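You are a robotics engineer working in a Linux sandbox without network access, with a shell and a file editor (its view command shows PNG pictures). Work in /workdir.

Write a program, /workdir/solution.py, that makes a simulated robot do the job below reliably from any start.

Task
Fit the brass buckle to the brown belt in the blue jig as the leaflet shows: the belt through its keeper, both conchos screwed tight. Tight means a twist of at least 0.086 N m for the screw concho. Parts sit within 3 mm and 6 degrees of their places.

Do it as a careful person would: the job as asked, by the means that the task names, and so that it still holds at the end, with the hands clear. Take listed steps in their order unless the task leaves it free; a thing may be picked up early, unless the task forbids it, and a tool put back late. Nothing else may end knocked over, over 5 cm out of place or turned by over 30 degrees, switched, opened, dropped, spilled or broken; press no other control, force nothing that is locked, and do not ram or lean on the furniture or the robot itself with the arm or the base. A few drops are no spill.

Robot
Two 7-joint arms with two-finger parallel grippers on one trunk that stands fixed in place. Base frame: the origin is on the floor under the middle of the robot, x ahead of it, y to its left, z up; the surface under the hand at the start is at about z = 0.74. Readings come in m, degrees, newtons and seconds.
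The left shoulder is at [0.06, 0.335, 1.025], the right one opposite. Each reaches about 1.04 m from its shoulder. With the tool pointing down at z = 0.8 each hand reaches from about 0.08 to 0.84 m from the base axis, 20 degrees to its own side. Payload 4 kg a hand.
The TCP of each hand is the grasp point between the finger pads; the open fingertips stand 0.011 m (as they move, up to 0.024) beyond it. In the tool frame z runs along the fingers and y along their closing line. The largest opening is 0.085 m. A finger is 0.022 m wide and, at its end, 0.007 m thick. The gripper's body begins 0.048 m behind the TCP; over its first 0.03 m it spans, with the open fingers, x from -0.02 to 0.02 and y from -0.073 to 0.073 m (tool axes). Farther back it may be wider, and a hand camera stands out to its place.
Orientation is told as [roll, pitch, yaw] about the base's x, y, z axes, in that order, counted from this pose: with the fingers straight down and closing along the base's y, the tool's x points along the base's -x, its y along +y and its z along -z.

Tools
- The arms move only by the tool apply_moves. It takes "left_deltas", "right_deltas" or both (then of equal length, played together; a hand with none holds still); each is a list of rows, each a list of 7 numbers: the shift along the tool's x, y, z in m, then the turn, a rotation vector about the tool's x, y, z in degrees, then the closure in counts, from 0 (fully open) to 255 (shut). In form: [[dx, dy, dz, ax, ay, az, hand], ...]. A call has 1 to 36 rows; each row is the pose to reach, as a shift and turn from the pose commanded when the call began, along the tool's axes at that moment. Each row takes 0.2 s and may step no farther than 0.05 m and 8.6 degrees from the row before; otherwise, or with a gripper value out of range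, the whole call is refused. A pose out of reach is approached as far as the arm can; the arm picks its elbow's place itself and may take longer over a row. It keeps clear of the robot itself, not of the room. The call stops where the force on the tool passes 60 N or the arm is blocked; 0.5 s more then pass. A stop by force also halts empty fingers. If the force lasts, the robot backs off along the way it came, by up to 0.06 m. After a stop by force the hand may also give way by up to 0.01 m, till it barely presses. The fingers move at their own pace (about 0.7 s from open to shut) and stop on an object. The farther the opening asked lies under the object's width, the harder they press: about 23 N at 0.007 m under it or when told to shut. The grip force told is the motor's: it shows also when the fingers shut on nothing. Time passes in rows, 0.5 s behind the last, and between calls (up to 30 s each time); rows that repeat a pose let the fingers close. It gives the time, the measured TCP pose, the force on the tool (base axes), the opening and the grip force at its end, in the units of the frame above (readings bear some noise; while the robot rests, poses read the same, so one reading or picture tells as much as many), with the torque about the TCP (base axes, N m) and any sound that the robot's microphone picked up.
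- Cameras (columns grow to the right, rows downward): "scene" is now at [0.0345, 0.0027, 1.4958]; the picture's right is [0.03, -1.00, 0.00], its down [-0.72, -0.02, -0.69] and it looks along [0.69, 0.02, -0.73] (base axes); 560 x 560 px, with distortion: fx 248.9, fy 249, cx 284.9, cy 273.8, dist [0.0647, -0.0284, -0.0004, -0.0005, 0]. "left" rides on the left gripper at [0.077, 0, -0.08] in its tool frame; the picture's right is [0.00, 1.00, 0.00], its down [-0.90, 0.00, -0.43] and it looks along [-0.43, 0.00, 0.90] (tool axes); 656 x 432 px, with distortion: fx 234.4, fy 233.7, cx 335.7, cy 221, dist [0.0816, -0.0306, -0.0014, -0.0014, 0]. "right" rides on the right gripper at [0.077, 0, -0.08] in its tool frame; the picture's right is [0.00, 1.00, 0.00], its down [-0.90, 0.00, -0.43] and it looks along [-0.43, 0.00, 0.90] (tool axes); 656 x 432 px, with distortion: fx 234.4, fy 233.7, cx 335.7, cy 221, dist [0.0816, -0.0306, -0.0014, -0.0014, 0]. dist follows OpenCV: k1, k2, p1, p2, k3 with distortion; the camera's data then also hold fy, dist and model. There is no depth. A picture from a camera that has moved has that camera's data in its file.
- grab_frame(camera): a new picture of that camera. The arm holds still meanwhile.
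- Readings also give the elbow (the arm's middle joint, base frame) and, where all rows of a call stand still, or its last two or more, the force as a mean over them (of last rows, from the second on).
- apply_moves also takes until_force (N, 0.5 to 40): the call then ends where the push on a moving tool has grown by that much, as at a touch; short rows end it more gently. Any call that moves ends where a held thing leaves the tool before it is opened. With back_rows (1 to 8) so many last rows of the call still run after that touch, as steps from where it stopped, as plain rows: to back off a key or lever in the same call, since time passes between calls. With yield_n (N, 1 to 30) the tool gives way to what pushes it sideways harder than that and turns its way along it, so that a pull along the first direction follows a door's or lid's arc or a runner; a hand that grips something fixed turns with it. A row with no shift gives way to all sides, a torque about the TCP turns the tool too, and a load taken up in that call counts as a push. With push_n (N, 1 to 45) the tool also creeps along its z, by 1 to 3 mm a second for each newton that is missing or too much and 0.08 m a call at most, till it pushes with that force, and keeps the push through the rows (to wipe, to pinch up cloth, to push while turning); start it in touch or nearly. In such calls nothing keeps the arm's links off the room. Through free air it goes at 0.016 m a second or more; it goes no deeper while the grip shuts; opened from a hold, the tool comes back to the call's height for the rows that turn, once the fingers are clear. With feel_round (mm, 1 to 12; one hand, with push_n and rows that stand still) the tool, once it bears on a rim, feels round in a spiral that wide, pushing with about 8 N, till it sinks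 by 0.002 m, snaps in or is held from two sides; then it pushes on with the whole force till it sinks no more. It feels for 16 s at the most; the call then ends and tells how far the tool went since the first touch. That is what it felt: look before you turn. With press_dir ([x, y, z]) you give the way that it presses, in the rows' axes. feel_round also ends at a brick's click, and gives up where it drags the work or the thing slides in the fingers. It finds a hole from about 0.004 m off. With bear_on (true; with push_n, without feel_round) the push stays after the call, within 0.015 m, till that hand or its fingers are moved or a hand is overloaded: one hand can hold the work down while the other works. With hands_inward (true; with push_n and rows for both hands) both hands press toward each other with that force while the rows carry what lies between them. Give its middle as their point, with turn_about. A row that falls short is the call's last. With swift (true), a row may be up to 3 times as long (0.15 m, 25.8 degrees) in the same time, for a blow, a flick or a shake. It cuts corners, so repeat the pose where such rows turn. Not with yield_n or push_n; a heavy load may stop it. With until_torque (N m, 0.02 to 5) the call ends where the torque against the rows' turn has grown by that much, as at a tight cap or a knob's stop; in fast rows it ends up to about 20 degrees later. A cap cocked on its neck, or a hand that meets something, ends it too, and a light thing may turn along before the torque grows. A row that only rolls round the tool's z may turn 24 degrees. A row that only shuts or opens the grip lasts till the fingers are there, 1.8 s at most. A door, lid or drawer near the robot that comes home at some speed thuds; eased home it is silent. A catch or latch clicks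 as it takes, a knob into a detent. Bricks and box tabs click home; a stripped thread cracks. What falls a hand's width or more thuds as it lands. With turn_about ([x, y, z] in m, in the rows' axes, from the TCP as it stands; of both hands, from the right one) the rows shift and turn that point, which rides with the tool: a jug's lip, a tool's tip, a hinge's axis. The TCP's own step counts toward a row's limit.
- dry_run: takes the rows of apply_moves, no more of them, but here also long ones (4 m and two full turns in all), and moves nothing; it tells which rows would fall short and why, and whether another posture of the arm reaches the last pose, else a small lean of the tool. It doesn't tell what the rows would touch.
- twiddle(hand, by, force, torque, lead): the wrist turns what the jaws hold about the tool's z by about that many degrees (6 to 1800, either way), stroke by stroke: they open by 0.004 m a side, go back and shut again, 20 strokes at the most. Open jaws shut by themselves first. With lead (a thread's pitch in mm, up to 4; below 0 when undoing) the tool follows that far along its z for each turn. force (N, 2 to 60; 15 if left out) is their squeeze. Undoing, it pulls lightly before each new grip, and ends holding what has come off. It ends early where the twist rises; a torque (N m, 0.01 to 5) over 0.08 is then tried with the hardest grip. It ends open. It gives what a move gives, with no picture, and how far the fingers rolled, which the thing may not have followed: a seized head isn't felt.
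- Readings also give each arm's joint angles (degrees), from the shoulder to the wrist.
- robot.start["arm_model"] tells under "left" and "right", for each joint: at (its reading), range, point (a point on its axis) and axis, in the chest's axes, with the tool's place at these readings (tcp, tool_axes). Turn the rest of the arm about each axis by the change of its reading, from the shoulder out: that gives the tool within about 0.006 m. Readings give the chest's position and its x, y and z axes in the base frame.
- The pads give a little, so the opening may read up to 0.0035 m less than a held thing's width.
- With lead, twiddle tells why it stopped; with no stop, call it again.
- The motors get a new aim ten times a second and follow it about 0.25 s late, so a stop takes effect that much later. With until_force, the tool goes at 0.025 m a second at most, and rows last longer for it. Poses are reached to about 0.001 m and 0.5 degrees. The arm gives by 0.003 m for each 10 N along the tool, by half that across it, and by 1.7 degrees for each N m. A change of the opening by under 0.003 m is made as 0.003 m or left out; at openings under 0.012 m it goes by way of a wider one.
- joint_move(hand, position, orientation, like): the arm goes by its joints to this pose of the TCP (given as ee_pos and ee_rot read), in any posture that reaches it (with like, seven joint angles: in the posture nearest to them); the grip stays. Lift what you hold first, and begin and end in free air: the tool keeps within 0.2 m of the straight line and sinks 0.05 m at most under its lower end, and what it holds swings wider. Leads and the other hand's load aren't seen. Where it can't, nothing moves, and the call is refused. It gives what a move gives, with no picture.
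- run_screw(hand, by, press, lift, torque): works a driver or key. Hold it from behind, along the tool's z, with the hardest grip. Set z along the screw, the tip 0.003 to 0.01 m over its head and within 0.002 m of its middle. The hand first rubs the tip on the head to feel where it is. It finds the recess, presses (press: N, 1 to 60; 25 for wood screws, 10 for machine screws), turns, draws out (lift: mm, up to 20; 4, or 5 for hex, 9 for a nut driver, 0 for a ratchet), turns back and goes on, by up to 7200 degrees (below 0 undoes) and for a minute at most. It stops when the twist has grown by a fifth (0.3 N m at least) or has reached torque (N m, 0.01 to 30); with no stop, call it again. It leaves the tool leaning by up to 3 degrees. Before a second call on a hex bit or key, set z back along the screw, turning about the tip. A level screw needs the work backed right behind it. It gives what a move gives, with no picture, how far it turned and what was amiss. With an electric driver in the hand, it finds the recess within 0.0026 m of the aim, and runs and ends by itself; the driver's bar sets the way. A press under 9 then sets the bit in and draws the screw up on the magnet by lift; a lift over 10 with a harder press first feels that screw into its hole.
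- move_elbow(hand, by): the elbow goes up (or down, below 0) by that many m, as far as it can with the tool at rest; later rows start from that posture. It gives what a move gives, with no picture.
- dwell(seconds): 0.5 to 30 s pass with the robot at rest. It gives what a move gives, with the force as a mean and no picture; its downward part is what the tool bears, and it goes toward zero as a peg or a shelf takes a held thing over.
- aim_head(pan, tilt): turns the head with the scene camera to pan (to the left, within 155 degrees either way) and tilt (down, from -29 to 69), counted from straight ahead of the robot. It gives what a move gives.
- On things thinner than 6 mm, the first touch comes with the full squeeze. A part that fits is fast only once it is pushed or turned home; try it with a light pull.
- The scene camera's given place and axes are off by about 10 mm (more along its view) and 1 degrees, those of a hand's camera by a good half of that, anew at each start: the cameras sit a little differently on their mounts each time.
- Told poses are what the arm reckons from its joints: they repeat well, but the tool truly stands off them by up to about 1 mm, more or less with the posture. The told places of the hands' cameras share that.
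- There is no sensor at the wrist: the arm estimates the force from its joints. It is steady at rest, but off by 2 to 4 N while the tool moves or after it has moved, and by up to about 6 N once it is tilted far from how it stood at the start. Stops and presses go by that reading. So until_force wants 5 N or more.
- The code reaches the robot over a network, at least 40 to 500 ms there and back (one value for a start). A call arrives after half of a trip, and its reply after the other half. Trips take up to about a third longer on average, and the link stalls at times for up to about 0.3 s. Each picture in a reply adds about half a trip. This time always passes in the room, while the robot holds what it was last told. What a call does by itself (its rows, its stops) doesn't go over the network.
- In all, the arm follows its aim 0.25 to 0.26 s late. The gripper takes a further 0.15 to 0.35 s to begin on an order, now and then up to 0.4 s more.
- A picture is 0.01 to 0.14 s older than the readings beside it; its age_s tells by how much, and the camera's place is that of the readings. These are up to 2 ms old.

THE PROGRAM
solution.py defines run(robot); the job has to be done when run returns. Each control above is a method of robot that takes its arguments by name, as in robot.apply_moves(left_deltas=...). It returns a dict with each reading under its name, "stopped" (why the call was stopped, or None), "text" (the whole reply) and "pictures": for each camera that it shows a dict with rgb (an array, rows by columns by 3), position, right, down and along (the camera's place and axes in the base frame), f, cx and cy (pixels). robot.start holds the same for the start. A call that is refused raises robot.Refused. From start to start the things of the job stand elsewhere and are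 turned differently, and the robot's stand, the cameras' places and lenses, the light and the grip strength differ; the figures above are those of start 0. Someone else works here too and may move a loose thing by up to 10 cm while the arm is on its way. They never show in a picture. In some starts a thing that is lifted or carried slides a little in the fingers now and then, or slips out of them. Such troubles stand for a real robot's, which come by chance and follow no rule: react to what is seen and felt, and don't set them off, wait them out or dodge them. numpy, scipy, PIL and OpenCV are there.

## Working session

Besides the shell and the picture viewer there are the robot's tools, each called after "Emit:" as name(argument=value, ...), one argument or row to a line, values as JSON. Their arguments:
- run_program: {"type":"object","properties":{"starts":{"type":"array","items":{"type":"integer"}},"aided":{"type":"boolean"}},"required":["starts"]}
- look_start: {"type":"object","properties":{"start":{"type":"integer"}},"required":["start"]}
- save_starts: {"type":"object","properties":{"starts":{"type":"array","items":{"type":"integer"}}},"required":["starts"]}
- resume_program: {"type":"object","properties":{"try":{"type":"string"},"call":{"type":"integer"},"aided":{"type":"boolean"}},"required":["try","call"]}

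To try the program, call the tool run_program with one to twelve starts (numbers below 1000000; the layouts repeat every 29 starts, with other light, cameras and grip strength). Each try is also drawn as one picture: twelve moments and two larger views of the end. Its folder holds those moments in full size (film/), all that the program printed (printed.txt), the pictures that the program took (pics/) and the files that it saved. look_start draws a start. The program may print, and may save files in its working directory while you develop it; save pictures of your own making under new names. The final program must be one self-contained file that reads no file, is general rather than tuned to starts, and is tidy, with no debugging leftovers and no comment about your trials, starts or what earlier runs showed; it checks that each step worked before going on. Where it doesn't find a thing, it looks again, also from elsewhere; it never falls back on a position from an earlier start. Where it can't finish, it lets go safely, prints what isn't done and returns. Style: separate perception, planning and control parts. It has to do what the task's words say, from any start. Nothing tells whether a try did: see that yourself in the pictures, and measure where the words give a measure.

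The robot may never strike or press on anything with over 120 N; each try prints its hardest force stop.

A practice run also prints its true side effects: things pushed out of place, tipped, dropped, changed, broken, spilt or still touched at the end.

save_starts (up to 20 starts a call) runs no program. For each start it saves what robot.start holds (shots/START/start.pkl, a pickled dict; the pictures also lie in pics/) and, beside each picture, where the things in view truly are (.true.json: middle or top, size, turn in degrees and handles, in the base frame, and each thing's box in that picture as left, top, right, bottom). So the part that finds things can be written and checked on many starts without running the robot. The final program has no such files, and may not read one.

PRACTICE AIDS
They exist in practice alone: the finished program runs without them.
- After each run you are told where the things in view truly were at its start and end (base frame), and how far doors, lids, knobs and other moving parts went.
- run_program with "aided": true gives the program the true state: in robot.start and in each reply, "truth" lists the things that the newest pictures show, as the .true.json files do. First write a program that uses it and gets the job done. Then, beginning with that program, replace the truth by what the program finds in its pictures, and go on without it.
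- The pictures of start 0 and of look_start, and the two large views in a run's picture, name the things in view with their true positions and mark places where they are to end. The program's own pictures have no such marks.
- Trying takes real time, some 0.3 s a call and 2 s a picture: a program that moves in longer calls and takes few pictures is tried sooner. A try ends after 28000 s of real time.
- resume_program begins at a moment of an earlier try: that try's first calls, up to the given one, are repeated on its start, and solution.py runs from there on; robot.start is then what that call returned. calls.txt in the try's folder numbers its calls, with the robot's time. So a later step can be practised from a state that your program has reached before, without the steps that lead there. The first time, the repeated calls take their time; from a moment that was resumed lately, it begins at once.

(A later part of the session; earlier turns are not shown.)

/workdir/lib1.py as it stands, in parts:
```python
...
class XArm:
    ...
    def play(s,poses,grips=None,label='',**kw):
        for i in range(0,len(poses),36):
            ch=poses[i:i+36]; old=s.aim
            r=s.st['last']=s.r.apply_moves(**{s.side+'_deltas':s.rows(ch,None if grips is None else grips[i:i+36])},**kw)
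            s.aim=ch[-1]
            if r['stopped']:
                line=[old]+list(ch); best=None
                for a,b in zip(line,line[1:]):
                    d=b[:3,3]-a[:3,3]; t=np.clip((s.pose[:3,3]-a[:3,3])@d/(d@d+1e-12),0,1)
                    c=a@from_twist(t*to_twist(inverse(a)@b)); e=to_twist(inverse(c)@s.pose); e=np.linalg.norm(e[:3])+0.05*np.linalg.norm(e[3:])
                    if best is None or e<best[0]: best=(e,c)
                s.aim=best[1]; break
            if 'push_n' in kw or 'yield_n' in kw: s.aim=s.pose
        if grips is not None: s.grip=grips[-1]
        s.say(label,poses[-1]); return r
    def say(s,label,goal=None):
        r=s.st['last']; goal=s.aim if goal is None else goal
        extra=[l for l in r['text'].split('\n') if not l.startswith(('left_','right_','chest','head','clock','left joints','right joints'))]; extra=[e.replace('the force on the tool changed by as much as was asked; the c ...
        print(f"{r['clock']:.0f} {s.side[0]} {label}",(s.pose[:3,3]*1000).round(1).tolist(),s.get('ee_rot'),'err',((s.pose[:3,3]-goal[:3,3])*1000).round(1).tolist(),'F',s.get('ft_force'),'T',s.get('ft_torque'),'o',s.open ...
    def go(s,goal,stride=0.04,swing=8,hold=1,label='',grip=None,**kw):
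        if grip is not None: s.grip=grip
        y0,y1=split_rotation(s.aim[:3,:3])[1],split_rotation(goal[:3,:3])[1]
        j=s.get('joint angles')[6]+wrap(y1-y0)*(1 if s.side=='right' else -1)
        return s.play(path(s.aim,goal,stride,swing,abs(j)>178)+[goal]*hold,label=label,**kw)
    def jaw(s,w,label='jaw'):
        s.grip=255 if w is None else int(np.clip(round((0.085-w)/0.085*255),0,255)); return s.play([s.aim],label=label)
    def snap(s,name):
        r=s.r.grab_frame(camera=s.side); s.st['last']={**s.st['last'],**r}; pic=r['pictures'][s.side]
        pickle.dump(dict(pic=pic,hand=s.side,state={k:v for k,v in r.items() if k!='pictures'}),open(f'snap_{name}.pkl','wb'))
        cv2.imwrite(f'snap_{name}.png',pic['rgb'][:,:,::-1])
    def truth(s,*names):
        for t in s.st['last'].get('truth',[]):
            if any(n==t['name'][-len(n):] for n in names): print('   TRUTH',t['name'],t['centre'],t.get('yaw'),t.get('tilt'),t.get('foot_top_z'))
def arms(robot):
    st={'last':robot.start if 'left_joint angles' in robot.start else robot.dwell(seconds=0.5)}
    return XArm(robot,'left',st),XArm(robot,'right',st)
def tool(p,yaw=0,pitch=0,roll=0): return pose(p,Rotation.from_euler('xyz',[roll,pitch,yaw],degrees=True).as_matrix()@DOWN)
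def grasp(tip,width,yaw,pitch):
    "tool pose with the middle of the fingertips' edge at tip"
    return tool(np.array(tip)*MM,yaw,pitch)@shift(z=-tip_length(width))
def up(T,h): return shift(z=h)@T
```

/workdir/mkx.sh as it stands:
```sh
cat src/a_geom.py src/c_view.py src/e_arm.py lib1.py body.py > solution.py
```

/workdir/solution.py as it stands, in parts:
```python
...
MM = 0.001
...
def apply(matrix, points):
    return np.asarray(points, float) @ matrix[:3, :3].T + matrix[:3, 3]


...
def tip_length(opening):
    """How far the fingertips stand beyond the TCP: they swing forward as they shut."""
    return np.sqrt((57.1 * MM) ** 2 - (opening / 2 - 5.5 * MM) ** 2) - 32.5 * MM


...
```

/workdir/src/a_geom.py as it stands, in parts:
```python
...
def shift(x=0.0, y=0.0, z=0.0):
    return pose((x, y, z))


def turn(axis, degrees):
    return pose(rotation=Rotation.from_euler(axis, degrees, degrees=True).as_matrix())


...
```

Emit:
resume_program(
  try="runs/011_start0",
  call=107,
  aided=true,
)

```text
start 0: the program ran to its end; ended at 297 s after 43 calls; force stops 0; side effects: none; picture: runs/012_start0/film.png
truly, at the start (base frame, m): brass buckle middle [0.561, 0.2, 0.744], turned -167.0 degrees; belt keeper middle [0.662, 0.275, 0.747], turned 11.0 degrees; drilled belt strap middle [0.511, -0.033, 0.773], turned -110.0 degrees; screw concho middle [0.705, -0.214, 0.758], turned -90.0 degrees; screw concho middle [0.705, -0.266, 0.758], turned -90.0 degrees; brass buckle prong middle [0.604, 0.21, 0.751], turned to -0.0 degrees (shut 0.0, open 75.0)
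truly, at the end (base frame, m): brass buckle middle [0.705, 0.052, 0.765], turned -91.0 degrees; belt keeper middle [0.705, -0.038, 0.769], turned 91.0 degrees; drilled belt strap middle [0.705, -0.03, 0.797], turned -90.0 degrees; screw concho middle [0.705, -0.002, 0.77], turned 37.0 degrees; brass buckle prong middle [0.706, 0.097, 0.771], turned to -0.0 degrees (shut 0.0, open 75.0); buckle leaflet middle [0.982, -0.102, 0.873], turned -79.0 degrees; thumb nut middle [0.605, 0.475, 0.747], turned -90.0 degrees; thumb nut middle [0.605, 0.55, 0.747], turned -90.0 degrees; stop pin middle [0.68, 0.545, 0.761], turned -90.0 degrees; drive punch middle [0.77, 0.423, 0.782], turned -90.0 degrees; drive punch middle [0.77, 0.459, 0.782], turned -90.0 degrees; drive punch middle [0.77, 0.495, 0.782], turned -90.0 degrees; drive punch middle [0.77, 0.531, 0.782], turned -90.0 degrees; drive punch middle [0.77, 0.567, 0.782], turned -90.0 degrees
truly, parts that move: brass buckle prong turns from 0 (shut) to 75 (open) degrees: -0 at the start, -0 to -0 on the way, -0 at the end
err [0.2, 0.3, -0.8] F [0.0, 0.6, 1.1] T [-0.02, -0.13, -0.09] o 0.0216 22.5
     [(64.0, [0.761, 0.779])]
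275 r  [704.6, -1.4, 792.8] [0.0, -0.1, -109.9] err [0.1, 0.2, -0.8] F [0.3, 0.2, 0.8] T [-0.06, -0.04, -0.12] o 0.0216 22.4
     [(59.0, [0.761, 0.779])]
277 r  [704.6, -1.4, 792.8] [0.0, -0.1, -115.2] err [0.1, 0.2, -0.8] F [0.0, 0.2, 1.3] T [0.01, 0.01, -0.13] o 0.0216 22.4
     [(54.0, [0.761, 0.779])]
278 r  [704.6, -1.5, 792.8] [0.0, -0.1, -119.8] err [0.1, 0.1, -0.8] F [0.6, 0.1, 1.2] T [-0.03, 0.02, -0.07] o 0.0216 22.7
     [(49.0, [0.761, 0.779])]
280 r  [704.6, -1.5, 792.8] [0.0, -0.1, -124.9] err [0.1, 0.1, -0.8] F [0.3, 0.5, 1.3] T [-0.06, 0.03, 0.0] o 0.0216 23.4
     [(44.0, [0.761, 0.779])]
282 r  [704.6, -1.5, 792.8] [0.0, -0.1, -129.8] err [0.1, 0.1, -0.8] F [1.6, 0.6, 0.9] T [-0.09, 0.14, 0.0] o 0.0216 22.8
     [(42.0, [0.761, 0.779])]
283 r  [704.7, -1.4, 792.8] [0.0, -0.1, -134.8] err [0.2, 0.2, -0.8] F [0.8, 0.6, 2.2] T [-0.04, -0.01, 0.05] o 0.0216 23.4
     [(39.0, [0.761, 0.779])]
285 r  [704.7, -1.5, 792.8] [0.0, -0.1, -139.9] err [0.2, 0.1, -0.8] F [0.7, 0.0, 1.4] T [-0.01, 0.1, -0.01] o 0.022 23.0
     [(39.0, [0.761, 0.779])]
286 r  [704.7, -1.5, 792.8] [-0.1, -0.1, -144.9] err [0.2, 0.1, -0.8] F [1.5, 0.3, 0.9] T [-0.06, 0.11, -0.08] o 0.022 22.8
     [(38.0, [0.761, 0.779])]
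288 r  [704.7, -1.5, 792.8] [-0.1, -0.1, -150.0] err [0.2, 0.1, -0.8] F [0.7, 2.0, 2.9] T [-0.28, 0.0, -0.06] o 0.0216 22.5
     [(38.0, [0.761, 0.779])]
290 r  [704.8, -1.5, 792.8] [-0.1, -0.1, -159.7] err [0.3, 0.1, -0.8] F [0.9, 0.8, 1.3] T [-0.14, 0.12, 0.04] o 0.022 23.0
     [(38.0, [0.761, 0.779])]
292 r  [704.8, -1.4, 792.8] [0.3, -0.2, -169.9] err [0.3, 0.2, -0.8] F [0.0, -0.2, 1.8] T [-0.04, 0.12, -0.16] o 0.022 23.0
     [(38.0, [0.761, 0.779])]
293 r  [705.1, -1.6, 792.8] [0.2, -0.1, 175.2] err [0.6, 0.0, -0.8] F [0.5, 0.0, 2.3] T [-0.13, 0.16, -0.14] o 0.022 22.9
     [(38.0, [0.761, 0.779])]
295 r  [705.2, -1.8, 792.6] [0.1, -0.1, 160.0] err [0.7, -0.2, -1.0] F [-0.3, 0.2, 2.2] T [-0.12, -0.04, -0.02] o 0.0216 23.1
     [(37.0, [0.761, 0.779])]
297 r jaw [705.2, -1.8, 792.7] [0.1, -0.1, 160.0] err [0.7, -0.2, -0.9] F [0.2, 0.9, 1.7] T [-0.16, -0.01, -0.1] o 0.0328 0.1
   TRUTH brass buckle [0.705, 0.052, 0.765] -91.0 0 [0.76, 0.769]
   TRUTH drilled belt strap [0.705, -0.03, 0.797] -90.0 0 [0.764, 0.83]
   TRUTH screw concho [0.705, -0.002, 0.77] 37.0 0 [0.761, 0.779]
   TRUTH screw concho [0.705, -0.266, 0.758] -90.0 0 [0.749, 0.767]
```

```bash
cd /workdir && cut -c1-320 runs/012_start0/printed.txt | sed 's/err.*F/F/' | paste - - 
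```

```text
262 r  [705.0, -1.2, 792.9] [0.0, -0.1, -60.0] F [0.7, 0.3, 0.3] T [-0.03, 0.16, -0.15] o 0.0328 0.1	263 r jaw [705.0, -1.4, 792.9] [-0.1, -0.1, -60.0] F [0.7, -0.5, 0.8] T [0.02, 0.17, -0.14] o 0.0216 23.4
265 r  [704.8, -1.3, 792.9] [-0.1, -0.1, -70.1] F [0.5, 0.2, 1.5] T [0.03, 0.09, -0.14] o 0.0216 23.5	     [(99.0, [0.761, 0.779])]
267 r  [704.7, -1.3, 792.9] [-0.1, -0.1, -80.0] F [0.7, 0.8, 0.6] T [-0.06, 0.14, -0.13] o 0.0216 22.5	     [(89.0, [0.761, 0.779])]
268 r  [704.7, -1.3, 792.9] [0.0, -0.1, -89.8] F [0.0, 0.2, 0.3] T [-0.1, -0.04, -0.21] o 0.0216 22.9	     [(79.0, [0.761, 0.779])]
270 r  [704.7, -1.3, 792.8] [0.0, -0.1, -95.1] F [-0.6, 1.0, 0.8] T [-0.2, -0.19, -0.15] o 0.0216 22.7	     [(74.0, [0.761, 0.779])]
272 r  [704.7, -1.3, 792.8] [0.0, -0.1, -100.0] F [0.7, -0.5, 1.2] T [0.09, 0.0, -0.07] o 0.0216 22.6	     [(69.0, [0.761, 0.779])]
273 r  [704.7, -1.3, 792.8] [0.0, -0.1, -105.1] F [0.0, 0.6, 1.1] T [-0.02, -0.13, -0.09] o 0.0216 22.5	     [(64.0, [0.761, 0.779])]
275 r  [704.6, -1.4, 792.8] [0.0, -0.1, -109.9] F [0.3, 0.2, 0.8] T [-0.06, -0.04, -0.12] o 0.0216 22.4	     [(59.0, [0.761, 0.779])]
277 r  [704.6, -1.4, 792.8] [0.0, -0.1, -115.2] F [0.0, 0.2, 1.3] T [0.01, 0.01, -0.13] o 0.0216 22.4	     [(54.0, [0.761, 0.779])]
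278 r  [704.6, -1.5, 792.8] [0.0, -0.1, -119.8] F [0.6, 0.1, 1.2] T [-0.03, 0.02, -0.07] o 0.0216 22.7	     [(49.0, [0.761, 0.779])]
280 r  [704.6, -1.5, 792.8] [0.0, -0.1, -124.9] F [0.3, 0.5, 1.3] T [-0.06, 0.03, 0.0] o 0.0216 23.4	     [(44.0, [0.761, 0.779])]
282 r  [704.6, -1.5, 792.8] [0.0, -0.1, -129.8] F [1.6, 0.6, 0.9] T [-0.09, 0.14, 0.0] o 0.0216 22.8	     [(42.0, [0.761, 0.779])]
283 r  [704.7, -1.4, 792.8] [0.0, -0.1, -134.8] F [0.8, 0.6, 2.2] T [-0.04, -0.01, 0.05] o 0.0216 23.4	     [(39.0, [0.761, 0.779])]
285 r  [704.7, -1.5, 792.8] [0.0, -0.1, -139.9] F [0.7, 0.0, 1.4] T [-0.01, 0.1, -0.01] o 0.022 23.0	     [(39.0, [0.761, 0.779])]
286 r  [704.7, -1.5, 792.8] [-0.1, -0.1, -144.9] F [1.5, 0.3, 0.9] T [-0.06, 0.11, -0.08] o 0.022 22.8	     [(38.0, [0.761, 0.779])]
288 r  [704.7, -1.5, 792.8] [-0.1, -0.1, -150.0] F [0.7, 2.0, 2.9] T [-0.28, 0.0, -0.06] o 0.0216 22.5	     [(38.0, [0.761, 0.779])]
290 r  [704.8, -1.5, 792.8] [-0.1, -0.1, -159.7] F [0.9, 0.8, 1.3] T [-0.14, 0.12, 0.04] o 0.022 23.0	     [(38.0, [0.761, 0.779])]
292 r  [704.8, -1.4, 792.8] [0.3, -0.2, -169.9] F [0.0, -0.2, 1.8] T [-0.04, 0.12, -0.16] o 0.022 23.0	     [(38.0, [0.761, 0.779])]
293 r  [705.1, -1.6, 792.8] [0.2, -0.1, 175.2] F [0.5, 0.0, 2.3] T [-0.13, 0.16, -0.14] o 0.022 22.9	     [(38.0, [0.761, 0.779])]
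295 r  [705.2, -1.8, 792.6] [0.1, -0.1, 160.0] F [-0.3, 0.2, 2.2] T [-0.12, -0.04, -0.02] o 0.0216 23.1	     [(37.0, [0.761, 0.779])]
297 r jaw [705.2, -1.8, 792.7] [0.1, -0.1, 160.0] F [0.2, 0.9, 1.7] T [-0.16, -0.01, -0.1] o 0.0328 0.1	   TRUTH brass buckle [0.705, 0.052, 0.765] -91.0 0 [0.76, 0.769]
   TRUTH drilled belt strap [0.705, -0.03, 0.797] -90.0 0 [0.764, 0.83]	   TRUTH screw concho [0.705, -0.002, 0.77] 37.0 0 [0.761, 0.779]
   TRUTH screw concho [0.705, -0.266, 0.758] -90.0 0 [0.749, 0.767]	
```

```bash
cd /workdir && cat > body.py <<'E'
def run(robot):
    L,R=arms(robot)
    def yaw():
        R.snap('b'); print('    ',[ (t['yaw'],t['foot_top_z']) for t in R.st['last']['truth'] if 'concho' in t['name'] and t['centre'][1]>-0.1])
    G=grasp([0,0,29.3],0.022,0,0)
    def at(y,G=G): return shift(0.7045,-0.0016,0.74)@turn('z',y)@G
    for tq in (0.05,0.09,0.12,0.15,0.2,0.3):
        R.go(at(-130),grip=156,label='pre')
        R.st['last']=robot.twiddle(hand='right',by=90,force=15,torque=tq,lead=0.8); R.aim=R.pose; R.grip=156; R.say(f'tw {tq}'); yaw()
    G2=grasp([0,0,31.7],0.022,0,15)
    for tq,swing in ((0.06,4),(0.1,4),(0.14,4),(0.1,8),(0.1,2)):
        R.go(at(-170,G2),grip=156); R.jaw(None); R.go(at(-70,G2),label='undo'); yaw()
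        R.go(at(-200,G2),swing=swing,until_torque=tq,label=f'ut {tq} {swing}'); yaw()
        R.go(at(-200,G2),swing=swing,label=f'rest'); yaw(); R.jaw(0.033)
    R.truth('concho','strap','buckle')
E
sh mkx.sh
```

```text
(no output)
```

Emit:
resume_program(
  try="runs/011_start0",
  call=107,
  aided=true,
)

```text
start 0: the program ran to its end; ended at 440 s after 66 calls; force stops 0; side effects: none; picture: runs/013_start0/film.png
truly, at the start (base frame, m): brass buckle middle [0.561, 0.2, 0.744], turned -167.0 degrees; belt keeper middle [0.662, 0.275, 0.747], turned 11.0 degrees; drilled belt strap middle [0.511, -0.033, 0.773], turned -110.0 degrees; screw concho middle [0.705, -0.214, 0.758], turned -90.0 degrees; screw concho middle [0.705, -0.266, 0.758], turned -90.0 degrees; brass buckle prong middle [0.604, 0.21, 0.751], turned to -0.0 degrees (shut 0.0, open 75.0)
truly, at the end (base frame, m): brass buckle middle [0.705, 0.052, 0.765], turned -90.0 degrees; belt keeper middle [0.705, -0.038, 0.769], turned 91.0 degrees; drilled belt strap middle [0.706, -0.03, 0.797], turned -89.0 degrees; screw concho middle [0.705, -0.002, 0.77], turned 38.0 degrees; screw concho middle [0.705, -0.266, 0.758], turned -90.0 degrees; brass buckle prong middle [0.706, 0.097, 0.771], turned to -0.0 degrees (shut 0.0, open 75.0); buckle leaflet middle [0.982, -0.102, 0.873], turned -79.0 degrees; thumb nut middle [0.605, 0.475, 0.747], turned -90.0 degrees; thumb nut middle [0.605, 0.55, 0.747], turned -90.0 degrees; stop pin middle [0.68, 0.545, 0.761], turned -90.0 degrees; drive punch middle [0.77, 0.423, 0.782], turned -90.0 degrees; drive punch middle [0.77, 0.459, 0.782], turned -90.0 degrees; drive punch middle [0.77, 0.495, 0.782],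 turned -90.0 degrees; drive punch middle [0.77, 0.531, 0.782], turned -90.0 degrees; drive punch middle [0.77, 0.567, 0.782], turned -90.0 degrees
truly, parts that move: brass buckle prong turns from 0 (shut) to 75 (open) degrees: -0 at the start, -0 to -0 on the way, -0 at the end
14.4, 160.1] err [-0.2, 0.0, 7.8] F [-0.1, 0.9, 1.6] T [-0.04, 0.07, -0.18] o 0.0 18.0
     [(38.0, [0.761, 0.779])]
393 r rest [698.3, 0.6, 802.7] [-0.5, 14.4, 160.1] err [-0.3, 0.0, 7.5] F [-0.1, 0.9, 1.6] T [-0.04, 0.07, -0.18] o 0.0 18.5
     [(38.0, [0.761, 0.779])]
395 r jaw [698.2, 0.6, 802.8] [-0.7, 14.9, 160.1] err [-0.4, 0.0, 7.6] F [0.5, 0.0, 1.6] T [0.05, 0.16, -0.11] o 0.0328 0.2
396 r  [698.4, -2.8, 802.5] [-0.5, 15.1, -170.2] err [0.1, -0.1, 7.3] F [0.1, 0.5, 1.7] T [0.0, 0.09, -0.26] o 0.0328 0.1
398 r jaw [698.4, -2.8, 802.6] [-0.5, 15.0, -170.2] err [0.1, -0.1, 7.4] F [0.1, 0.4, 1.6] T [-0.02, 0.08, -0.27] o 0.0 18.4
402 r undo [706.1, -7.6, 802.5] [0.1, 15.5, -69.8] err [-0.6, -0.1, 7.3] F [1.8, -0.1, 1.9] T [0.06, 0.24, -0.07] o 0.0 19.0
     [(38.0, [0.761, 0.779])]
408 r ut 0.1 8 [698.5, 0.2, 802.6] [-0.2, 14.6, 160.0] err [-0.1, -0.4, 7.4] F [0.2, 0.6, 2.2] T [0.04, 0.14, 0.0] o 0.0 18.6 stopped in row 21 (right hand): the torque grew by the amount asked; the commanded pose is now the measured one
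     [(38.0, [0.761, 0.779])]
409 r rest [698.5, 0.3, 802.7] [-0.2, 14.6, 160.0] err [-0.1, -0.3, 7.5] F [0.3, 0.6, 2.1] T [0.05, 0.15, -0.01] o 0.0 18.3
     [(38.0, [0.761, 0.779])]
411 r jaw [698.5, 0.2, 802.7] [-0.2, 14.6, 160.0] err [-0.1, -0.4, 7.5] F [0.3, 0.7, 2.1] T [0.04, 0.17, -0.01] o 0.0328 0.1
412 r  [698.0, -3.1, 802.5] [-0.3, 14.8, -170.1] err [-0.3, -0.4, 7.3] F [1.1, 0.5, 2.1] T [0.06, 0.26, -0.09] o 0.0328 0.1
414 r jaw [698.0, -3.0, 802.6] [-0.3, 14.8, -170.1] err [-0.3, -0.3, 7.4] F [1.0, 0.5, 2.0] T [0.08, 0.24, -0.09] o 0.0 18.9
418 r undo [705.9, -7.8, 802.2] [-0.1, 15.6, -70.1] err [-0.8, -0.3, 7.0] F [0.9, 0.8, 2.1] T [-0.17, 0.17, -0.06] o 0.0 19.0
     [(38.0, [0.761, 0.779])]
438 r ut 0.1 2 [698.0, 0.4, 802.2] [0.4, 13.9, 163.6] err [-0.6, -0.2, 7.0] F [0.2, 1.3, 1.6] T [-0.16, 0.1, -0.1] o 0.0 18.7 stopped in row 6 (right hand): the torque grew by the amount asked; the commanded pose is now the measured one
     [(38.0, [0.761, 0.779])]
439 r rest [698.1, 0.3, 802.7] [0.1, 14.4, 160.6] err [-0.5, -0.3, 7.5] F [0.0, 1.2, 1.2] T [-0.18, 0.09, -0.13] o 0.0 18.5
     [(38.0, [0.761, 0.779])]
440 r jaw [698.1, 0.2, 802.5] [0.1, 14.4, 160.1] err [-0.5, -0.4, 7.3] F [-0.4, 1.1, 1.5] T [-0.2, 0.05, -0.12] o 0.0328 0.0
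   TRUTH brass buckle [0.705, 0.052, 0.765] -90.0 0 [0.76, 0.769]
   TRUTH drilled belt strap [0.706, -0.03, 0.797] -89.0 0 [0.764, 0.83]
   TRUTH screw concho [0.705, -0.002, 0.77] 38.0 0 [0.761, 0.779]
```

```bash
cd /workdir && cut -c1-360 runs/013_start0/printed.txt | grep -v ' pre \| jaw ' | sed 's/err.*F/F/' 
```

```text
273 r tw 0.05 [705.1, -1.7, 792.8] [0.2, 0.2, -147.2] F [0.9, 0.8, 1.0] T [-0.19, 0.04, -0.1] o 0.0328 0.1 fingers rolled: 31.0 strokes: 2 stopped: the twist at the wrist rose to the torque asked for
     [(62.0, [0.761, 0.779])]
286 r tw 0.09 [704.5, -1.6, 793.9] [0.1, 0.1, -136.0] F [0.3, 0.5, 0.6] T [-0.07, 0.09, -0.19] o 0.0328 0.1 fingers rolled: 2.0 strokes: 2 stopped: the twist at the wrist rose to the torque asked for
     [(55.0, [0.761, 0.779])]
299 r tw 0.12 [703.7, -1.8, 794.1] [0.2, 0.2, -137.4] F [1.3, 0.2, 1.4] T [0.01, 0.07, -0.12] o 0.0328 0.2 fingers rolled: 2.0 strokes: 2 stopped: the twist at the wrist rose to the torque asked for
     [(51.0, [0.761, 0.779])]
312 r tw 0.15 [704.3, -2.0, 793.6] [-0.2, 0.0, -148.1] F [0.8, 0.5, 1.6] T [-0.06, 0.12, -0.18] o 0.0328 0.1 fingers rolled: 8.0 strokes: 2 stopped: the twist at the wrist rose to the torque asked for
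     [(43.0, [0.761, 0.779])]
326 r tw 0.2 [703.6, -2.6, 794.9] [-0.2, 0.1, -156.1] F [0.9, 0.3, 2.0] T [0.0, 0.2, -0.15] o 0.0335 0.2 fingers rolled: 17.0 strokes: 2 stopped: the twist at the wrist rose to the torque asked for
     [(40.0, [0.761, 0.779])]
336 r tw 0.3 [705.3, -1.8, 793.4] [0.2, 0.0, 140.3] F [0.9, 0.7, 1.1] T [-0.14, 0.02, -0.1] o 0.0328 0.0 fingers rolled: 90.0 strokes: 2
     [(37.0, [0.761, 0.779])]
339 r  [698.9, -2.8, 795.0] [-0.3, 15.2, -170.4] F [1.6, 0.4, 0.8] T [-0.06, 0.24, -0.14] o 0.0328 0.1
344 r undo [704.2, -6.2, 802.3] [-1.2, 11.6, -94.8] F [1.4, 0.0, 2.8] T [-0.02, 0.32, -0.01] o 0.0 18.9 stopped in row 13 (right hand): the held thing left the tool; the commanded pose is now the measured one
     [(38.0, [0.761, 0.779])]
347 r ut 0.06 4 [703.1, -5.3, 802.9] [-1.1, 8.2, -121.3] F [1.1, 1.1, 0.8] T [-0.1, 0.17, -0.13] o 0.0 18.5 stopped in row 10 (right hand): the torque grew by the amount asked; the commanded pose is now the measured one
     [(38.0, [0.761, 0.779])]
353 r rest [698.5, 0.9, 802.0] [-0.4, 14.9, 160.1] F [0.8, 1.2, 3.0] T [-0.15, 0.1, -0.13] o 0.0 18.6
     [(38.0, [0.761, 0.779])]
358 r  [697.7, -3.1, 802.6] [-0.3, 15.1, -170.1] F [1.5, 0.9, 1.3] T [-0.02, 0.25, -0.13] o 0.0328 0.0
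363 r undo [706.1, -7.5, 802.5] [-0.1, 15.4, -69.9] F [1.4, -0.1, 0.5] T [-0.09, 0.17, -0.11] o 0.0 18.8
     [(38.0, [0.761, 0.779])]
367 r ut 0.1 4 [704.5, -5.7, 802.6] [-2.5, 8.9, -106.0] F [1.7, 1.3, 1.6] T [-0.24, 0.28, 0.0] o 0.0 18.4 stopped in row 13 (right hand): the torque grew by the amount asked; the commanded pose is now the measured one
     [(38.0, [0.761, 0.779])]
373 r rest [698.4, 0.8, 802.7] [-0.3, 14.8, 160.0] F [1.4, 0.8, 1.1] T [-0.06, 0.3, -0.23] o 0.0 18.5
     [(38.0, [0.761, 0.779])]
377 r  [698.0, -2.6, 802.7] [-0.4, 14.8, -170.1] F [0.9, 1.3, 1.4] T [-0.17, 0.11, -0.15] o 0.0328 0.0
382 r undo [706.1, -7.9, 802.3] [-0.1, 15.6, -70.0] F [1.6, 0.0, 1.4] T [0.0, 0.23, 0.02] o 0.0 19.0
     [(38.0, [0.761, 0.779])]
392 r ut 0.14 4 [698.4, 0.6, 803.0] [-0.5, 14.4, 160.1] F [-0.1, 0.9, 1.6] T [-0.04, 0.07, -0.18] o 0.0 18.0
     [(38.0, [0.761, 0.779])]
393 r rest [698.3, 0.6, 802.7] [-0.5, 14.4, 160.1] F [-0.1, 0.9, 1.6] T [-0.04, 0.07, -0.18] o 0.0 18.5
     [(38.0, [0.761, 0.779])]
396 r  [698.4, -2.8, 802.5] [-0.5, 15.1, -170.2] F [0.1, 0.5, 1.7] T [0.0, 0.09, -0.26] o 0.0328 0.1
402 r undo [706.1, -7.6, 802.5] [0.1, 15.5, -69.8] F [1.8, -0.1, 1.9] T [0.06, 0.24, -0.07] o 0.0 19.0
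     [(38.0, [0.761, 0.779])]
408 r ut 0.1 8 [698.5, 0.2, 802.6] [-0.2, 14.6, 160.0] F [0.2, 0.6, 2.2] T [0.04, 0.14, 0.0] o 0.0 18.6 stopped in row 21 (right hand): the torque grew by the amount asked; the commanded pose is now the measured one
     [(38.0, [0.761, 0.779])]
409 r rest [698.5, 0.3, 802.7] [-0.2, 14.6, 160.0] F [0.3, 0.6, 2.1] T [0.05, 0.15, -0.01] o 0.0 18.3
     [(38.0, [0.761, 0.779])]
412 r  [698.0, -3.1, 802.5] [-0.3, 14.8, -170.1] F [1.1, 0.5, 2.1] T [0.06, 0.26, -0.09] o 0.0328 0.1
418 r undo [705.9, -7.8, 802.2] [-0.1, 15.6, -70.1] F [0.9, 0.8, 2.1] T [-0.17, 0.17, -0.06] o 0.0 19.0
     [(38.0, [0.761, 0.779])]
438 r ut 0.1 2 [698.0, 0.4, 802.2] [0.4, 13.9, 163.6] F [0.2, 1.3, 1.6] T [-0.16, 0.1, -0.1] o 0.0 18.7 stopped in row 6 (right hand): the torque grew by the amount asked; the commanded pose is now the measured one
     [(38.0, [0.761, 0.779])]
439 r rest [698.1, 0.3, 802.7] [0.1, 14.4, 160.6] F [0.0, 1.2, 1.2] T [-0.18, 0.09, -0.13] o 0.0 18.5
     [(38.0, [0.761, 0.779])]
   TRUTH brass buckle [0.705, 0.052, 0.765] -90.0 0 [0.76, 0.769]
   TRUTH drilled belt strap [0.706, -0.03, 0.797] -89.0 0 [0.764, 0.83]
   TRUTH screw concho [0.705, -0.002, 0.77] 38.0 0 [0.761, 0.779]
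```

```bash
cd /workdir && python3 lay.py; cat lay.py | head -30
```

```text
0 L [0.4329, 0.1565, 1.0697] R [0.4249, -0.1753, 1.0754] [1.7, 46.5] [0.0, 0.0001, 1.0247]
     belt keeper [0.662, 0.275, 0.747] [0.012, 0.039, 0.015] 11.0 [0.74, 0.754]
     brass buckle [0.561, 0.2, 0.744] [0.136, 0.046, 0.009] -167.0 [0.74, 0.749]
     drilled belt strap [0.511, -0.033, 0.773] [0.199, 0.032, 0.066] -110.0 [0.74, 0.806]
     screw concho [0.705, -0.266, 0.758] [0.022, 0.022, 0.018] -90.0 [0.749, 0.767]
     screw concho [0.705, -0.214, 0.758] [0.022, 0.022, 0.018] -90.0 [0.749, 0.767]
1 L [0.413, 0.2022, 1.0845] R [0.5244, -0.1414, 0.9995] [16.3, 63.0] [0.0001, 0.0, 1.0248]
     belt keeper [0.571, 0.377, 0.747] [0.012, 0.039, 0.015] 123.0 [0.74, 0.754]
     brass buckle [0.51, 0.246, 0.744] [0.136, 0.046, 0.009] 137.0 [0.74, 0.749]
     drilled belt strap [0.487, 0.052, 0.773] [0.199, 0.032, 0.066] -107.0 [0.74, 0.806]
     screw concho [0.655, -0.166, 0.758] [0.022, 0.022, 0.018] -90.0 [0.749, 0.767]
     screw concho [0.655, -0.114, 0.758] [0.022, 0.022, 0.018] -90.0 [0.749, 0.767]
2 L [0.4705, 0.5685, 1.0504] R [0.4897, -0.3911, 0.9841] [-2.7, 50.2] [-0.0001, -0.0002, 1.0249]
     belt keeper [0.718, 0.087, 0.747] [0.012, 0.039, 0.015] 38.0 [0.74, 0.754]
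     brass buckle [0.568, 0.056, 0.744] [0.136, 0.046, 0.009] -41.0 [0.74, 0.749]
     drilled belt strap [0.565, -0.249, 0.773] [0.199, 0.032, 0.066] -111.0 [0.74, 0.806]
     drive punch [0.77, 0.395, 0.782] [0.01, 0.01, 0.072] -90.0 [0.746, 0.818]
     drive punch [0.77, 0.431, 0.782] [0.01, 0.01, 0.072] -90.0 [0.746, 0.818]
     drive punch [0.77, 0.467, 0.782] [0.01, 0.01, 0.072] -90.0 [0.746, 0.818]
     screw concho [0.705, -0.366, 0.758] [0.022, 0.022, 0.018] -90.0 [0.749, 0.767]
     screw concho [0.705, -0.314, 0.758] [0.022, 0.022, 0.018] -90.0 [0.749, 0.767]
     stop pin [0.68, 0.445, 0.761] [0.016, 0.016, 0.028] -90.0 [0.747, 0.775]
     thumb nut [0.605, 0.375, 0.747] [0.026, 0.026, 0.014] -90.0 [0.74, 0.754]
     thumb nut [0.605, 0.45, 0.747] [0.026, 0.026, 0.014] -90.0 [0.74, 0.754]
3 L [0.5167, 0.169, 1.0369] R [0.4713, -0.2706, 1.0112] [4.3, 60.4] [0.0, -0.0001, 1.0247]
     belt keeper [0.583, 0.129, 0.747] [0.012, 0.039, 0.015] 67.0 [0.74, 0.754]
     brass buckle [0.788, 0.283, 0.744] [0.136, 0.046, 0.009] -172.0 [0.74, 0.749]
     drilled belt strap [0.561, -0.13, 0.773] [0.199, 0.032, 0.066] -124.0 [0.74, 0.806]
     drive punch [0.77, 0.423, 0.782] [0.01, 0.01, 0.072] -90.0 [0.746, 0.818]
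     screw concho [0.705, -0.266, 0.758] [0.022, 0.022, 0.018] -90.0 [0.749, 0.767]
     screw concho [0.705, -0.214, 0.758] [0.022, 0.022, 0.018] -90.0 [0.749, 0.767]
     thumb nut [0.605, 0.475, 0.747] [0.026, 0.026, 0.014] -90.0 [0.74, 0.754]
4 L [0.5362, 0.0894, 0.9852] R [0.4685, -0.2764, 1.0278] [-5.4, 51.7] [-0.0002, 0.0, 1.0247]
     belt keeper [0.79, -0.019, 0.747] [0.012, 0.039, 0.015] -94.0 [0.74, 0.754]
     brass buckle [0.537, 0.115, 0.744] [0.136, 0.046, 0.009] -80.0 [0.74, 0.749]
     drilled belt strap [0.547, -0.123, 0.773] [0.199, 0.032, 0.066] -123.0 [0.74, 0.806]
     screw concho [0.705, -0.266, 0.758] [0.022, 0.022, 0.018] -90.0 [0.749, 0.767]
     screw concho [0.705, -0.214, 0.758] [0.022, 0.022, 0.018] -90.0 [0.749, 0.767]
5 L [0.5021, 0.2069, 1.0023] R [0.5024, -0.2078, 1.0438] [11.6, 46.7] [-0.0001, -0.0001, 1.0248]
     belt keeper [0.592, 0.013, 0.747] [0.012, 0.039, 0.015] -21.0 [0.74, 0.754]
     brass buckle [0.642, 0.261, 0.744] [0.136, 0.046, 0.009] -13.0 [0.74, 0.749]
     drilled belt strap [0.606, -0.135, 0.773] [0.199, 0.032, 0.066] -88.0 [0.74, 0.806]
     drive punch [0.77, 0.473, 0.782] [0.01, 0.01, 0.072] -90.0 [0.746, 0.818]
     screw concho [0.705, -0.216, 0.758] [0.022, 0.022, 0.018] -90.0 [0.749, 0.767]
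     screw concho [0.705, -0.164, 0.758] [0.022, 0.022, 0.018] -90.0 [0.749, 0.767]
     thumb nut [0.605, 0.525, 0.747] [0.026, 0.026, 0.014] -90.0 [0.74, 0.754]
6 L [0.4736, 0.266, 1.0635] R [0.5221, -0.1506, 0.987] [3.5, 42.9] [0.0, -0.0001, 1.0248]
     belt keeper [0.714, 0.263, 0.747] [0.012, 0.039, 0.015] 82.0 [0.74, 0.754]
     brass buckle [0.582, 0.287, 0.744] [0.136, 0.046, 0.009] -28.0 [0.74, 0.749]
     drilled belt strap [0.637, 0.077, 0.773] [0.199, 0.032, 0.066] -73.0 [0.74, 0.806]
     screw concho [0.755, -0.216, 0.758] [0.022, 0.022, 0.018] -90.0 [0.749, 0.767]
     screw concho [0.755, -0.164, 0.758] [0.022, 0.022, 0.018] -90.0 [0.749, 0.767]
     thumb nut [0.655, 0.525, 0.747] [0.026, 0.026, 0.014] -90.0 [0.74, 0.754]
7 L [0.5005, 0.2124, 1.0073] R [0.4315, -0.1593, 1.0896] [-4.7, 51.6] [-0.0001, 0.0, 1.0248]
     belt keeper [0.675, 0.296, 0.747] [0.012, 0.039, 0.015] 88.0 [0.74, 0.754]
     brass buckle [0.556, 0.232, 0.744] [0.136, 0.046, 0.009] 147.0 [0.74, 0.749]
     drilled belt strap [0.564, -0.014, 0.773] [0.199, 0.032, 0.066] -81.0 [0.74, 0.806]
     drive punch [0.77, 0.473, 0.782] [0.01, 0.01, 0.072] -90.0 [0.746, 0.818]
     screw concho [0.705, -0.216, 0.758] [0.022, 0.022, 0.018] -90.0 [0.749, 0.767]
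     screw concho [0.705, -0.164, 0.758] [0.022, 0.022, 0.018] -90.0 [0.749, 0.767]
     thumb nut [0.605, 0.525, 0.747] [0.026, 0.026, 0.014] -90.0 [0.74, 0.754]
8 L [0.4564, 0.2947, 1.0443] R [0.5289, -0.1237, 1.0043] [6.5, 56.0] [0.0001, -0.0001, 1.0247]
     belt keeper [0.614, 0.373, 0.747] [0.012, 0.039, 0.015] -28.0 [0.74, 0.754]
     brass buckle [0.538, 0.258, 0.744] [0.136, 0.046, 0.009] -36.0 [0.74, 0.749]
     drilled belt strap [0.549, 0.074, 0.773] [0.199, 0.032, 0.066] -78.0 [0.74, 0.806]
     screw concho [0.705, -0.166, 0.758] [0.022, 0.022, 0.018] -90.0 [0.749, 0.767]
     screw concho [0.705, -0.114, 0.758] [0.022, 0.022, 0.018] -90.0 [0.749, 0.767]
     thumb nut [0.605, 0.575, 0.747] [0.026, 0.026, 0.014] -90.0 [0.74, 0.754]
9 L [0.4786, 0.2579, 0.9933] R [0.4919, -0.2316, 0.9963] [9.6, 62.6] [-0.0, 0.0, 1.0249]
     belt keeper [0.521, 0.167, 0.747] [0.012, 0.039, 0.015] 173.0 [0.74, 0.754]
     brass buckle [0.56, 0.357, 0.744] [0.136, 0.046, 0.009] -178.0 [0.74, 0.749]
     drilled belt strap [0.504, -0.01, 0.773] [0.199, 0.032, 0.066] -96.0 [0.74, 0.806]
     screw concho [0.705, -0.216, 0.758] [0.022, 0.022, 0.018] -90.0 [0.749, 0.767]
     screw concho [0.705, -0.164, 0.758] [0.022, 0.022, 0.018] -90.0 [0.749, 0.767]
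     thumb nut [0.605, 0.525, 0.747] [0.026, 0.026, 0.014] -90.0 [0.74, 0.754]
     thumb nut [0.605, 0.6, 0.747] [0.026, 0.026, 0.014] -90.0 [0.74, 0.754]
10 L [0.4658, 0.5766, 1.0217] R [0.4229, -0.3412, 1.087] [-2.5, 57.8] [-0.0, 0.0001, 1.025]
     belt keeper [0.612, 0.014, 0.747] [0.012, 0.039, 0.015] -146.0 [0.74, 0.754]
     brass buckle [0.609, 0.159, 0.744] [0.136, 0.046, 0.009] -104.0 [0.74, 0.749]
     drilled belt strap [0.581, -0.188, 0.773] [0.199, 0.032, 0.066] -71.0 [0.74, 0.806]
     drive punch [0.77, 0.359, 0.782] [0.01, 0.01, 0.072] -90.0 [0.746, 0.818]
     drive punch [0.77, 0.395, 0.782] [0.01, 0.01, 0.072] -90.0 [0.746, 0.818]
     drive punch [0.77, 0.431, 0.782] [0.01, 0.01, 0.072] -90.0 [0.746, 0.818]
     drive punch [0.77, 0.467, 0.782] [0.01, 0.01, 0.072] -90.0 [0.746, 0.818]
     screw concho [0.705, -0.366, 0.758] [0.022, 0.022, 0.018] -90.0 [0.749, 0.767]
     screw concho [0.705, -0.314, 0.758] [0.022, 0.022, 0.018] -90.0 [0.749, 0.767]
     stop pin [0.68, 0.445, 0.761] [0.016, 0.016, 0.028] -90.0 [0.747, 0.775]
     thumb nut [0.605, 0.375, 0.747] [0.026, 0.026, 0.014] -90.0 [0.74, 0.754]
     thumb nut [0.605, 0.45, 0.747] [0.026, 0.026, 0.014] -90.0 [0.74, 0.754]
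11 L [0.451, 0.0881, 1.0681] R [0.4701, -0.273, 1.0449] [-14.0, 45.8] [-0.0001, -0.0001, 1.0248]
     belt keeper [0.513, -0.071, 0.747] [0.012, 0.039, 0.015] -24.0 [0.74, 0.754]
     brass buckle [0.581, 0.131, 0.744] [0.136, 0.046, 0.009] 86.0 [0.74, 0.749]
     drilled belt strap [0.619, -0.145, 0.773] [0.199, 0.032, 0.066] -86.0 [0.74, 0.806]
     screw concho [0.705, -0.316, 0.758] [0.022, 0.022, 0.018] -90.0 [0.749, 0.767]
     screw concho [0.705, -0.264, 0.758] [0.022, 0.022, 0.018] -90.0 [0.749, 0.767]
12 L [0.496, 0.2225, 1.0508] R [0.5025, -0.2076, 1.0461] [5.8, 41.7] [-0.0, 0.0002, 1.0247]
     belt keeper [0.771, 0.191, 0.747] [0.012, 0.039, 0.015] -144.0 [0.74, 0.754]
     brass buckle [0.685, 0.352, 0.744] [0.136, 0.046, 0.009] 61.0 [0.74, 0.749]
     drilled belt strap [0.526, 0.019, 0.773] [0.199, 0.032, 0.066] -67.0 [0.74, 0.806]
     screw concho [0.705, -0.216, 0.758] [0.022, 0.022, 0.018] -90.0 [0.749, 0.767]
     screw concho [0.705, -0.164, 0.758] [0.022, 0.022, 0.018] -90.0 [0.749, 0.767]
     thumb nut [0.605, 0.525, 0.747] [0.026, 0.026, 0.014] -90.0 [0.74, 0.754]
13 L [0.5286, 0.3374, 1.0167] R [0.5216, -0.1511, 0.9985] [15.7, 51.2] [0.0001, -0.0, 1.0248]
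     belt keeper [0.744, 0.378, 0.747] [0.012, 0.039, 0.015] -11.0 [0.74, 0.754]
     brass buckle [0.632, 0.353, 0.744] [0.136, 0.046, 0.009] -14.0 [0.74, 0.749]
     drilled belt strap [0.515, 0.06, 0.773] [0.199, 0.032, 0.066] -100.0 [0.74, 0.806]
     drive punch [0.77, 0.523, 0.782] [0.01, 0.01, 0.072] -90.0 [0.746, 0.818]
     drive punch [0.77, 0.559, 0.782] [0.01, 0.01, 0.072] -90.0 [0.746, 0.818]
     drive punch [0.77, 0.595, 0.782] [0.01, 0.01, 0.072] -90.0 [0.746, 0.818]
     drive punch [0.77, 0.631, 0.782] [0.01, 0.01, 0.072] -90.0 [0.746, 0.818]
     screw concho [0.705, -0.166, 0.758] [0.022, 0.022, 0.018] -90.0 [0.749, 0.767]
     screw concho [0.705, -0.114, 0.758] [0.022, 0.022, 0.018] -90.0 [0.749, 0.767]
     stop pin [0.68, 0.645, 0.761] [0.016, 0.016, 0.028] -90.0 [0.747, 0.775]
     thumb nut [0.605, 0.575, 0.747] [0.026, 0.026, 0.014] -90.0 [0.74, 0.754]
     thumb nut [0.605, 0.65, 0.747] [0.026, 0.026, 0.014] -90.0 [0.74, 0.754]
14 L [0.4471, 0.1075, 1.048] R [0.5222, -0.3472, 1.0163] [-10.2, 51.7] [0.0001, -0.0001, 1.0247]
     belt keeper [0.615, 0.188, 0.747] [0.012, 0.039, 0.015] 64.0 [0.74, 0.754]
     brass buckle [0.51, 0.078, 0.744] [0.136, 0.046, 0.009] -25.0 [0.74, 0.749]
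     drilled belt strap [0.551, -0.211, 0.773] [0.199, 0.032, 0.066] -102.0 [0.74, 0.806]
     screw concho [0.655, -0.316, 0.758] [0.022, 0.022, 0.018] -90.0 [0.749, 0.767]
     screw concho [0.655, -0.264, 0.758] [0.022, 0.022, 0.018] -90.0 [0.749, 0.767]
15 L [0.415, 0.1979, 1.0846] R [0.4185, -0.1916, 1.0844] [5.0, 44.7] [-0.0, 0.0, 1.0249]
     belt keeper [0.668, 0.001, 0.747] [0.012, 0.039, 0.015] -2.0 [0.74, 0.754]
     brass buckle [0.628, 0.256, 0.744] [0.136, 0.046, 0.009] -1.0 [0.74, 0.749]
     drilled belt strap [0.56, 0.018, 0.773] [0.199, 0.032, 0.066] -84.0 [0.74, 0.806]
     screw concho [0.755, -0.216, 0.758] [0.022, 0.022, 0.018] -90.0 [0.749, 0.767]
     screw concho [0.755, -0.164, 0.758] [0.022, 0.022, 0.018] -90.0 [0.749, 0.767]
16 L [0.4714, 0.2703, 1.0251] R [0.4307, -0.1606, 1.0769] [6.7, 51.6] [-0.0001, 0.0, 1.0248]
     belt keeper [0.737, 0.253, 0.747] [0.012, 0.039, 0.015] 3.0 [0.74, 0.754]
     brass buckle [0.668, 0.402, 0.744] [0.136, 0.046, 0.009] 62.0 [0.74, 0.749]
     drilled belt strap [0.588, 0.023, 0.773] [0.199, 0.032, 0.066] -112.0 [0.74, 0.806]
     drive punch [0.77, 0.473, 0.782] [0.01, 0.01, 0.072] -90.0 [0.746, 0.818]
     screw concho [0.705, -0.216, 0.758] [0.022, 0.022, 0.018] -90.0 [0.749, 0.767]
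     screw concho [0.705, -0.164, 0.758] [0.022, 0.022, 0.018] -90.0 [0.749, 0.767]
     thumb nut [0.605, 0.525, 0.747] [0.026, 0.026, 0.014] -90.0 [0.74, 0.754]
17 L [0.5058, 0.1984, 1.0548] R [0.4854, -0.2445, 1.0633] [9.1, 39.6] [-0.0001, 0.0, 1.025]
     belt keeper [0.636, 0.286, 0.747] [0.012, 0.039, 0.015] -98.0 [0.74, 0.754]
     brass buckle [0.56, 0.117, 0.744] [0.136, 0.046, 0.009] 130.0 [0.74, 0.749]
     drilled belt strap [0.558, -0.137, 0.773] [0.199, 0.032, 0.066] -98.0 [0.74, 0.806]
     drive punch [0.77, 0.423, 0.782] [0.01, 0.01, 0.072] -90.0 [0.746, 0.818]
     screw concho [0.705, -0.266, 0.758] [0.022, 0.022, 0.018] -90.0 [0.749, 0.767]
     screw concho [0.705, -0.214, 0.758] [0.022, 0.022, 0.018] -90.0 [0.749, 0.767]
     thumb nut [0.605, 0.475, 0.747] [0.026, 0.026, 0.014] -90.0 [0.74, 0.754]
18 L [0.4403, 0.1316, 1.0497] R [0.461, -0.288, 1.0177] [-4.3, 53.9] [-0.0, -0.0002, 1.0248]
     belt keeper [0.644, 0.064, 0.747] [0.012, 0.039, 0.015] 139.0 [0.74, 0.754]
     brass buckle [0.655, 0.195, 0.744] [0.136, 0.046, 0.009] 122.0 [0.74, 0.749]
     drilled belt strap [0.563, -0.091, 0.773] [0.199, 0.032, 0.066] -96.0 [0.74, 0.806]
     screw concho [0.755, -0.316, 0.758] [0.022, 0.022, 0.018] -90.0 [0.749, 0.767]
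     screw concho [0.755, -0.264, 0.758] [0.022, 0.022, 0.018] -90.0 [0.749, 0.767]
19 L [0.519, 0.1631, 1.0222] R [0.4861, -0.244, 1.0026] [8.1, 48.7] [0.0, 0.0002, 1.0248]
     belt keeper [0.569, 0.106, 0.747] [0.012, 0.039, 0.015] -12.0 [0.74, 0.754]
     brass buckle [0.69, 0.305, 0.744] [0.136, 0.046, 0.009] 77.0 [0.74, 0.749]
     drilled belt strap [0.602, -0.083, 0.773] [0.199, 0.032, 0.066] -97.0 [0.74, 0.806]
     screw concho [0.755, -0.266, 0.758] [0.022, 0.022, 0.018] -90.0 [0.749, 0.767]
     screw concho [0.755, -0.214, 0.758] [0.022, 0.022, 0.018] -90.0 [0.749, 0.767]
     thumb nut [0.655, 0.475, 0.747] [0.026, 0.026, 0.014] -90.0 [0.74, 0.754]
import json,glob,pickle,sys,os
for s in sorted(int(x) for x in os.listdir('shots')):
    T={}
    for c in ['scene','left','right']:
        for t in json.load(open(f'shots/{s}/pics/000_{c}.true.json'))['things']:
            T[(t['name'],tuple(t['centre']))]=t
    d=pickle.load(open(f'shots/{s}/start.pkl','rb'))
    print(s,'L',d['left_ee_pos'],'R',d['right_ee_pos'],d['head pan, tilt'], d['chest position'])
    for k in sorted(T):
        t=T[k]
        if 'prong' in t['name']: continue
        print('    ',t['name'],t['centre'],t.get('size'),t.get('yaw'),t.get('foot_top_z'))
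```

```bash
cd /workdir && python3 - <<'E'
s=open('lib1.py').read()
s=s.replace("""                s.aim=best[1]; break""","""                s.aim=s.pose if 'the measured one' in r['stopped'] or 'the measured one' in r['text'] else best[1]; break""")
open('lib1.py','w').write(s)
E
cat > body.py <<'E'
def run(robot):
    L,R=arms(robot)
    def yaw():
        R.snap('b'); print('    ',[ (t['centre'],t['yaw'],t['tilt'],t['foot_top_z']) for t in R.st['last']['truth'] if 'concho' in t['name'] and t['centre'][1]>0.02])
    LEAN=22
    def G(z): # lower pad corner 5 mm beyond the axis, at height z
        return tool(np.array([0,0,z])*MM,0,LEAN)@shift(x=0.011)@shift(z=-tip_length(0.022))
    def at(x,y,z,a): return shift(x,y,0.74)@turn('z',a)@shift(0.0045)@G(z)
    R.grip=140
    R.go(up(shift(-0.03)@R.aim,0.1))
    P=at(0.7047,-0.266,16.8,-170)
    R.go(up(P,0.11)); R.go(up(P,0.02)); R.go(P,stride=0.005); R.jaw(None); R.snap('c1')
    R.go(up(P,0.02),stride=0.004); R.truth('concho'); R.go(up(P,0.11))
    A0,A1=-110,-190
    H=lambda z,a: at(0.7045,0.0422,z,a)
    R.go(H(110,A0)); R.go(H(45,A0),stride=0.015); R.snap('c3'); R.truth('concho')
    R.go(H(38,A0),stride=0.004); R.snap('c4'); yaw()
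    R.go(H(28,A0),stride=0.001,until_force=5); R.snap('c5'); yaw()
    z=31.5
    for k in range(20):
        n=10; dz=0.8*80/360
        R.play([H(max(z-dz*i/n,28.8),A0+(A1-A0)*i/n) for i in range(1,n+1)],label='turn'); z=max(z-dz,28.8)
        if k<3 or k>14: yaw()
        R.jaw(0.032)
        R.play([H(z,A1+(A0-A1)*i/n) for i in range(1,n+1)],label='back')
        if k<3: yaw()
        if k<19: R.jaw(None)
    R.play([H(z,A0+(-145-A0)*i/5) for i in range(1,6)],label='mid')
    for tq in (0.12,0.12):
        R.st['last']=robot.twiddle(hand='right',by=20,force=15,torque=tq,lead=0.8); R.aim=R.pose; R.say(f'tw {tq}'); yaw()
    R.truth('concho','strap','buckle')
E
sh mkx.sh; python3 - <<'E'
exec(open('/workdir/solution.py').read())
T=shift(0.0045)@tool(np.array([0,0,16.8])*MM,0,22)@shift(x=0.011)@shift(z=-tip_length(0.022))
print(apply(T,[[-0.011,0,tip_length(0.022)],[0.011,0,tip_length(0.022)],[0.077,0,-0.08]])*1000)
E
```

```text
[[  4.5          0.          16.8       ]
 [-15.8980448    0.          25.04134506]
 [-38.00778887   0.         146.50264091]]
```

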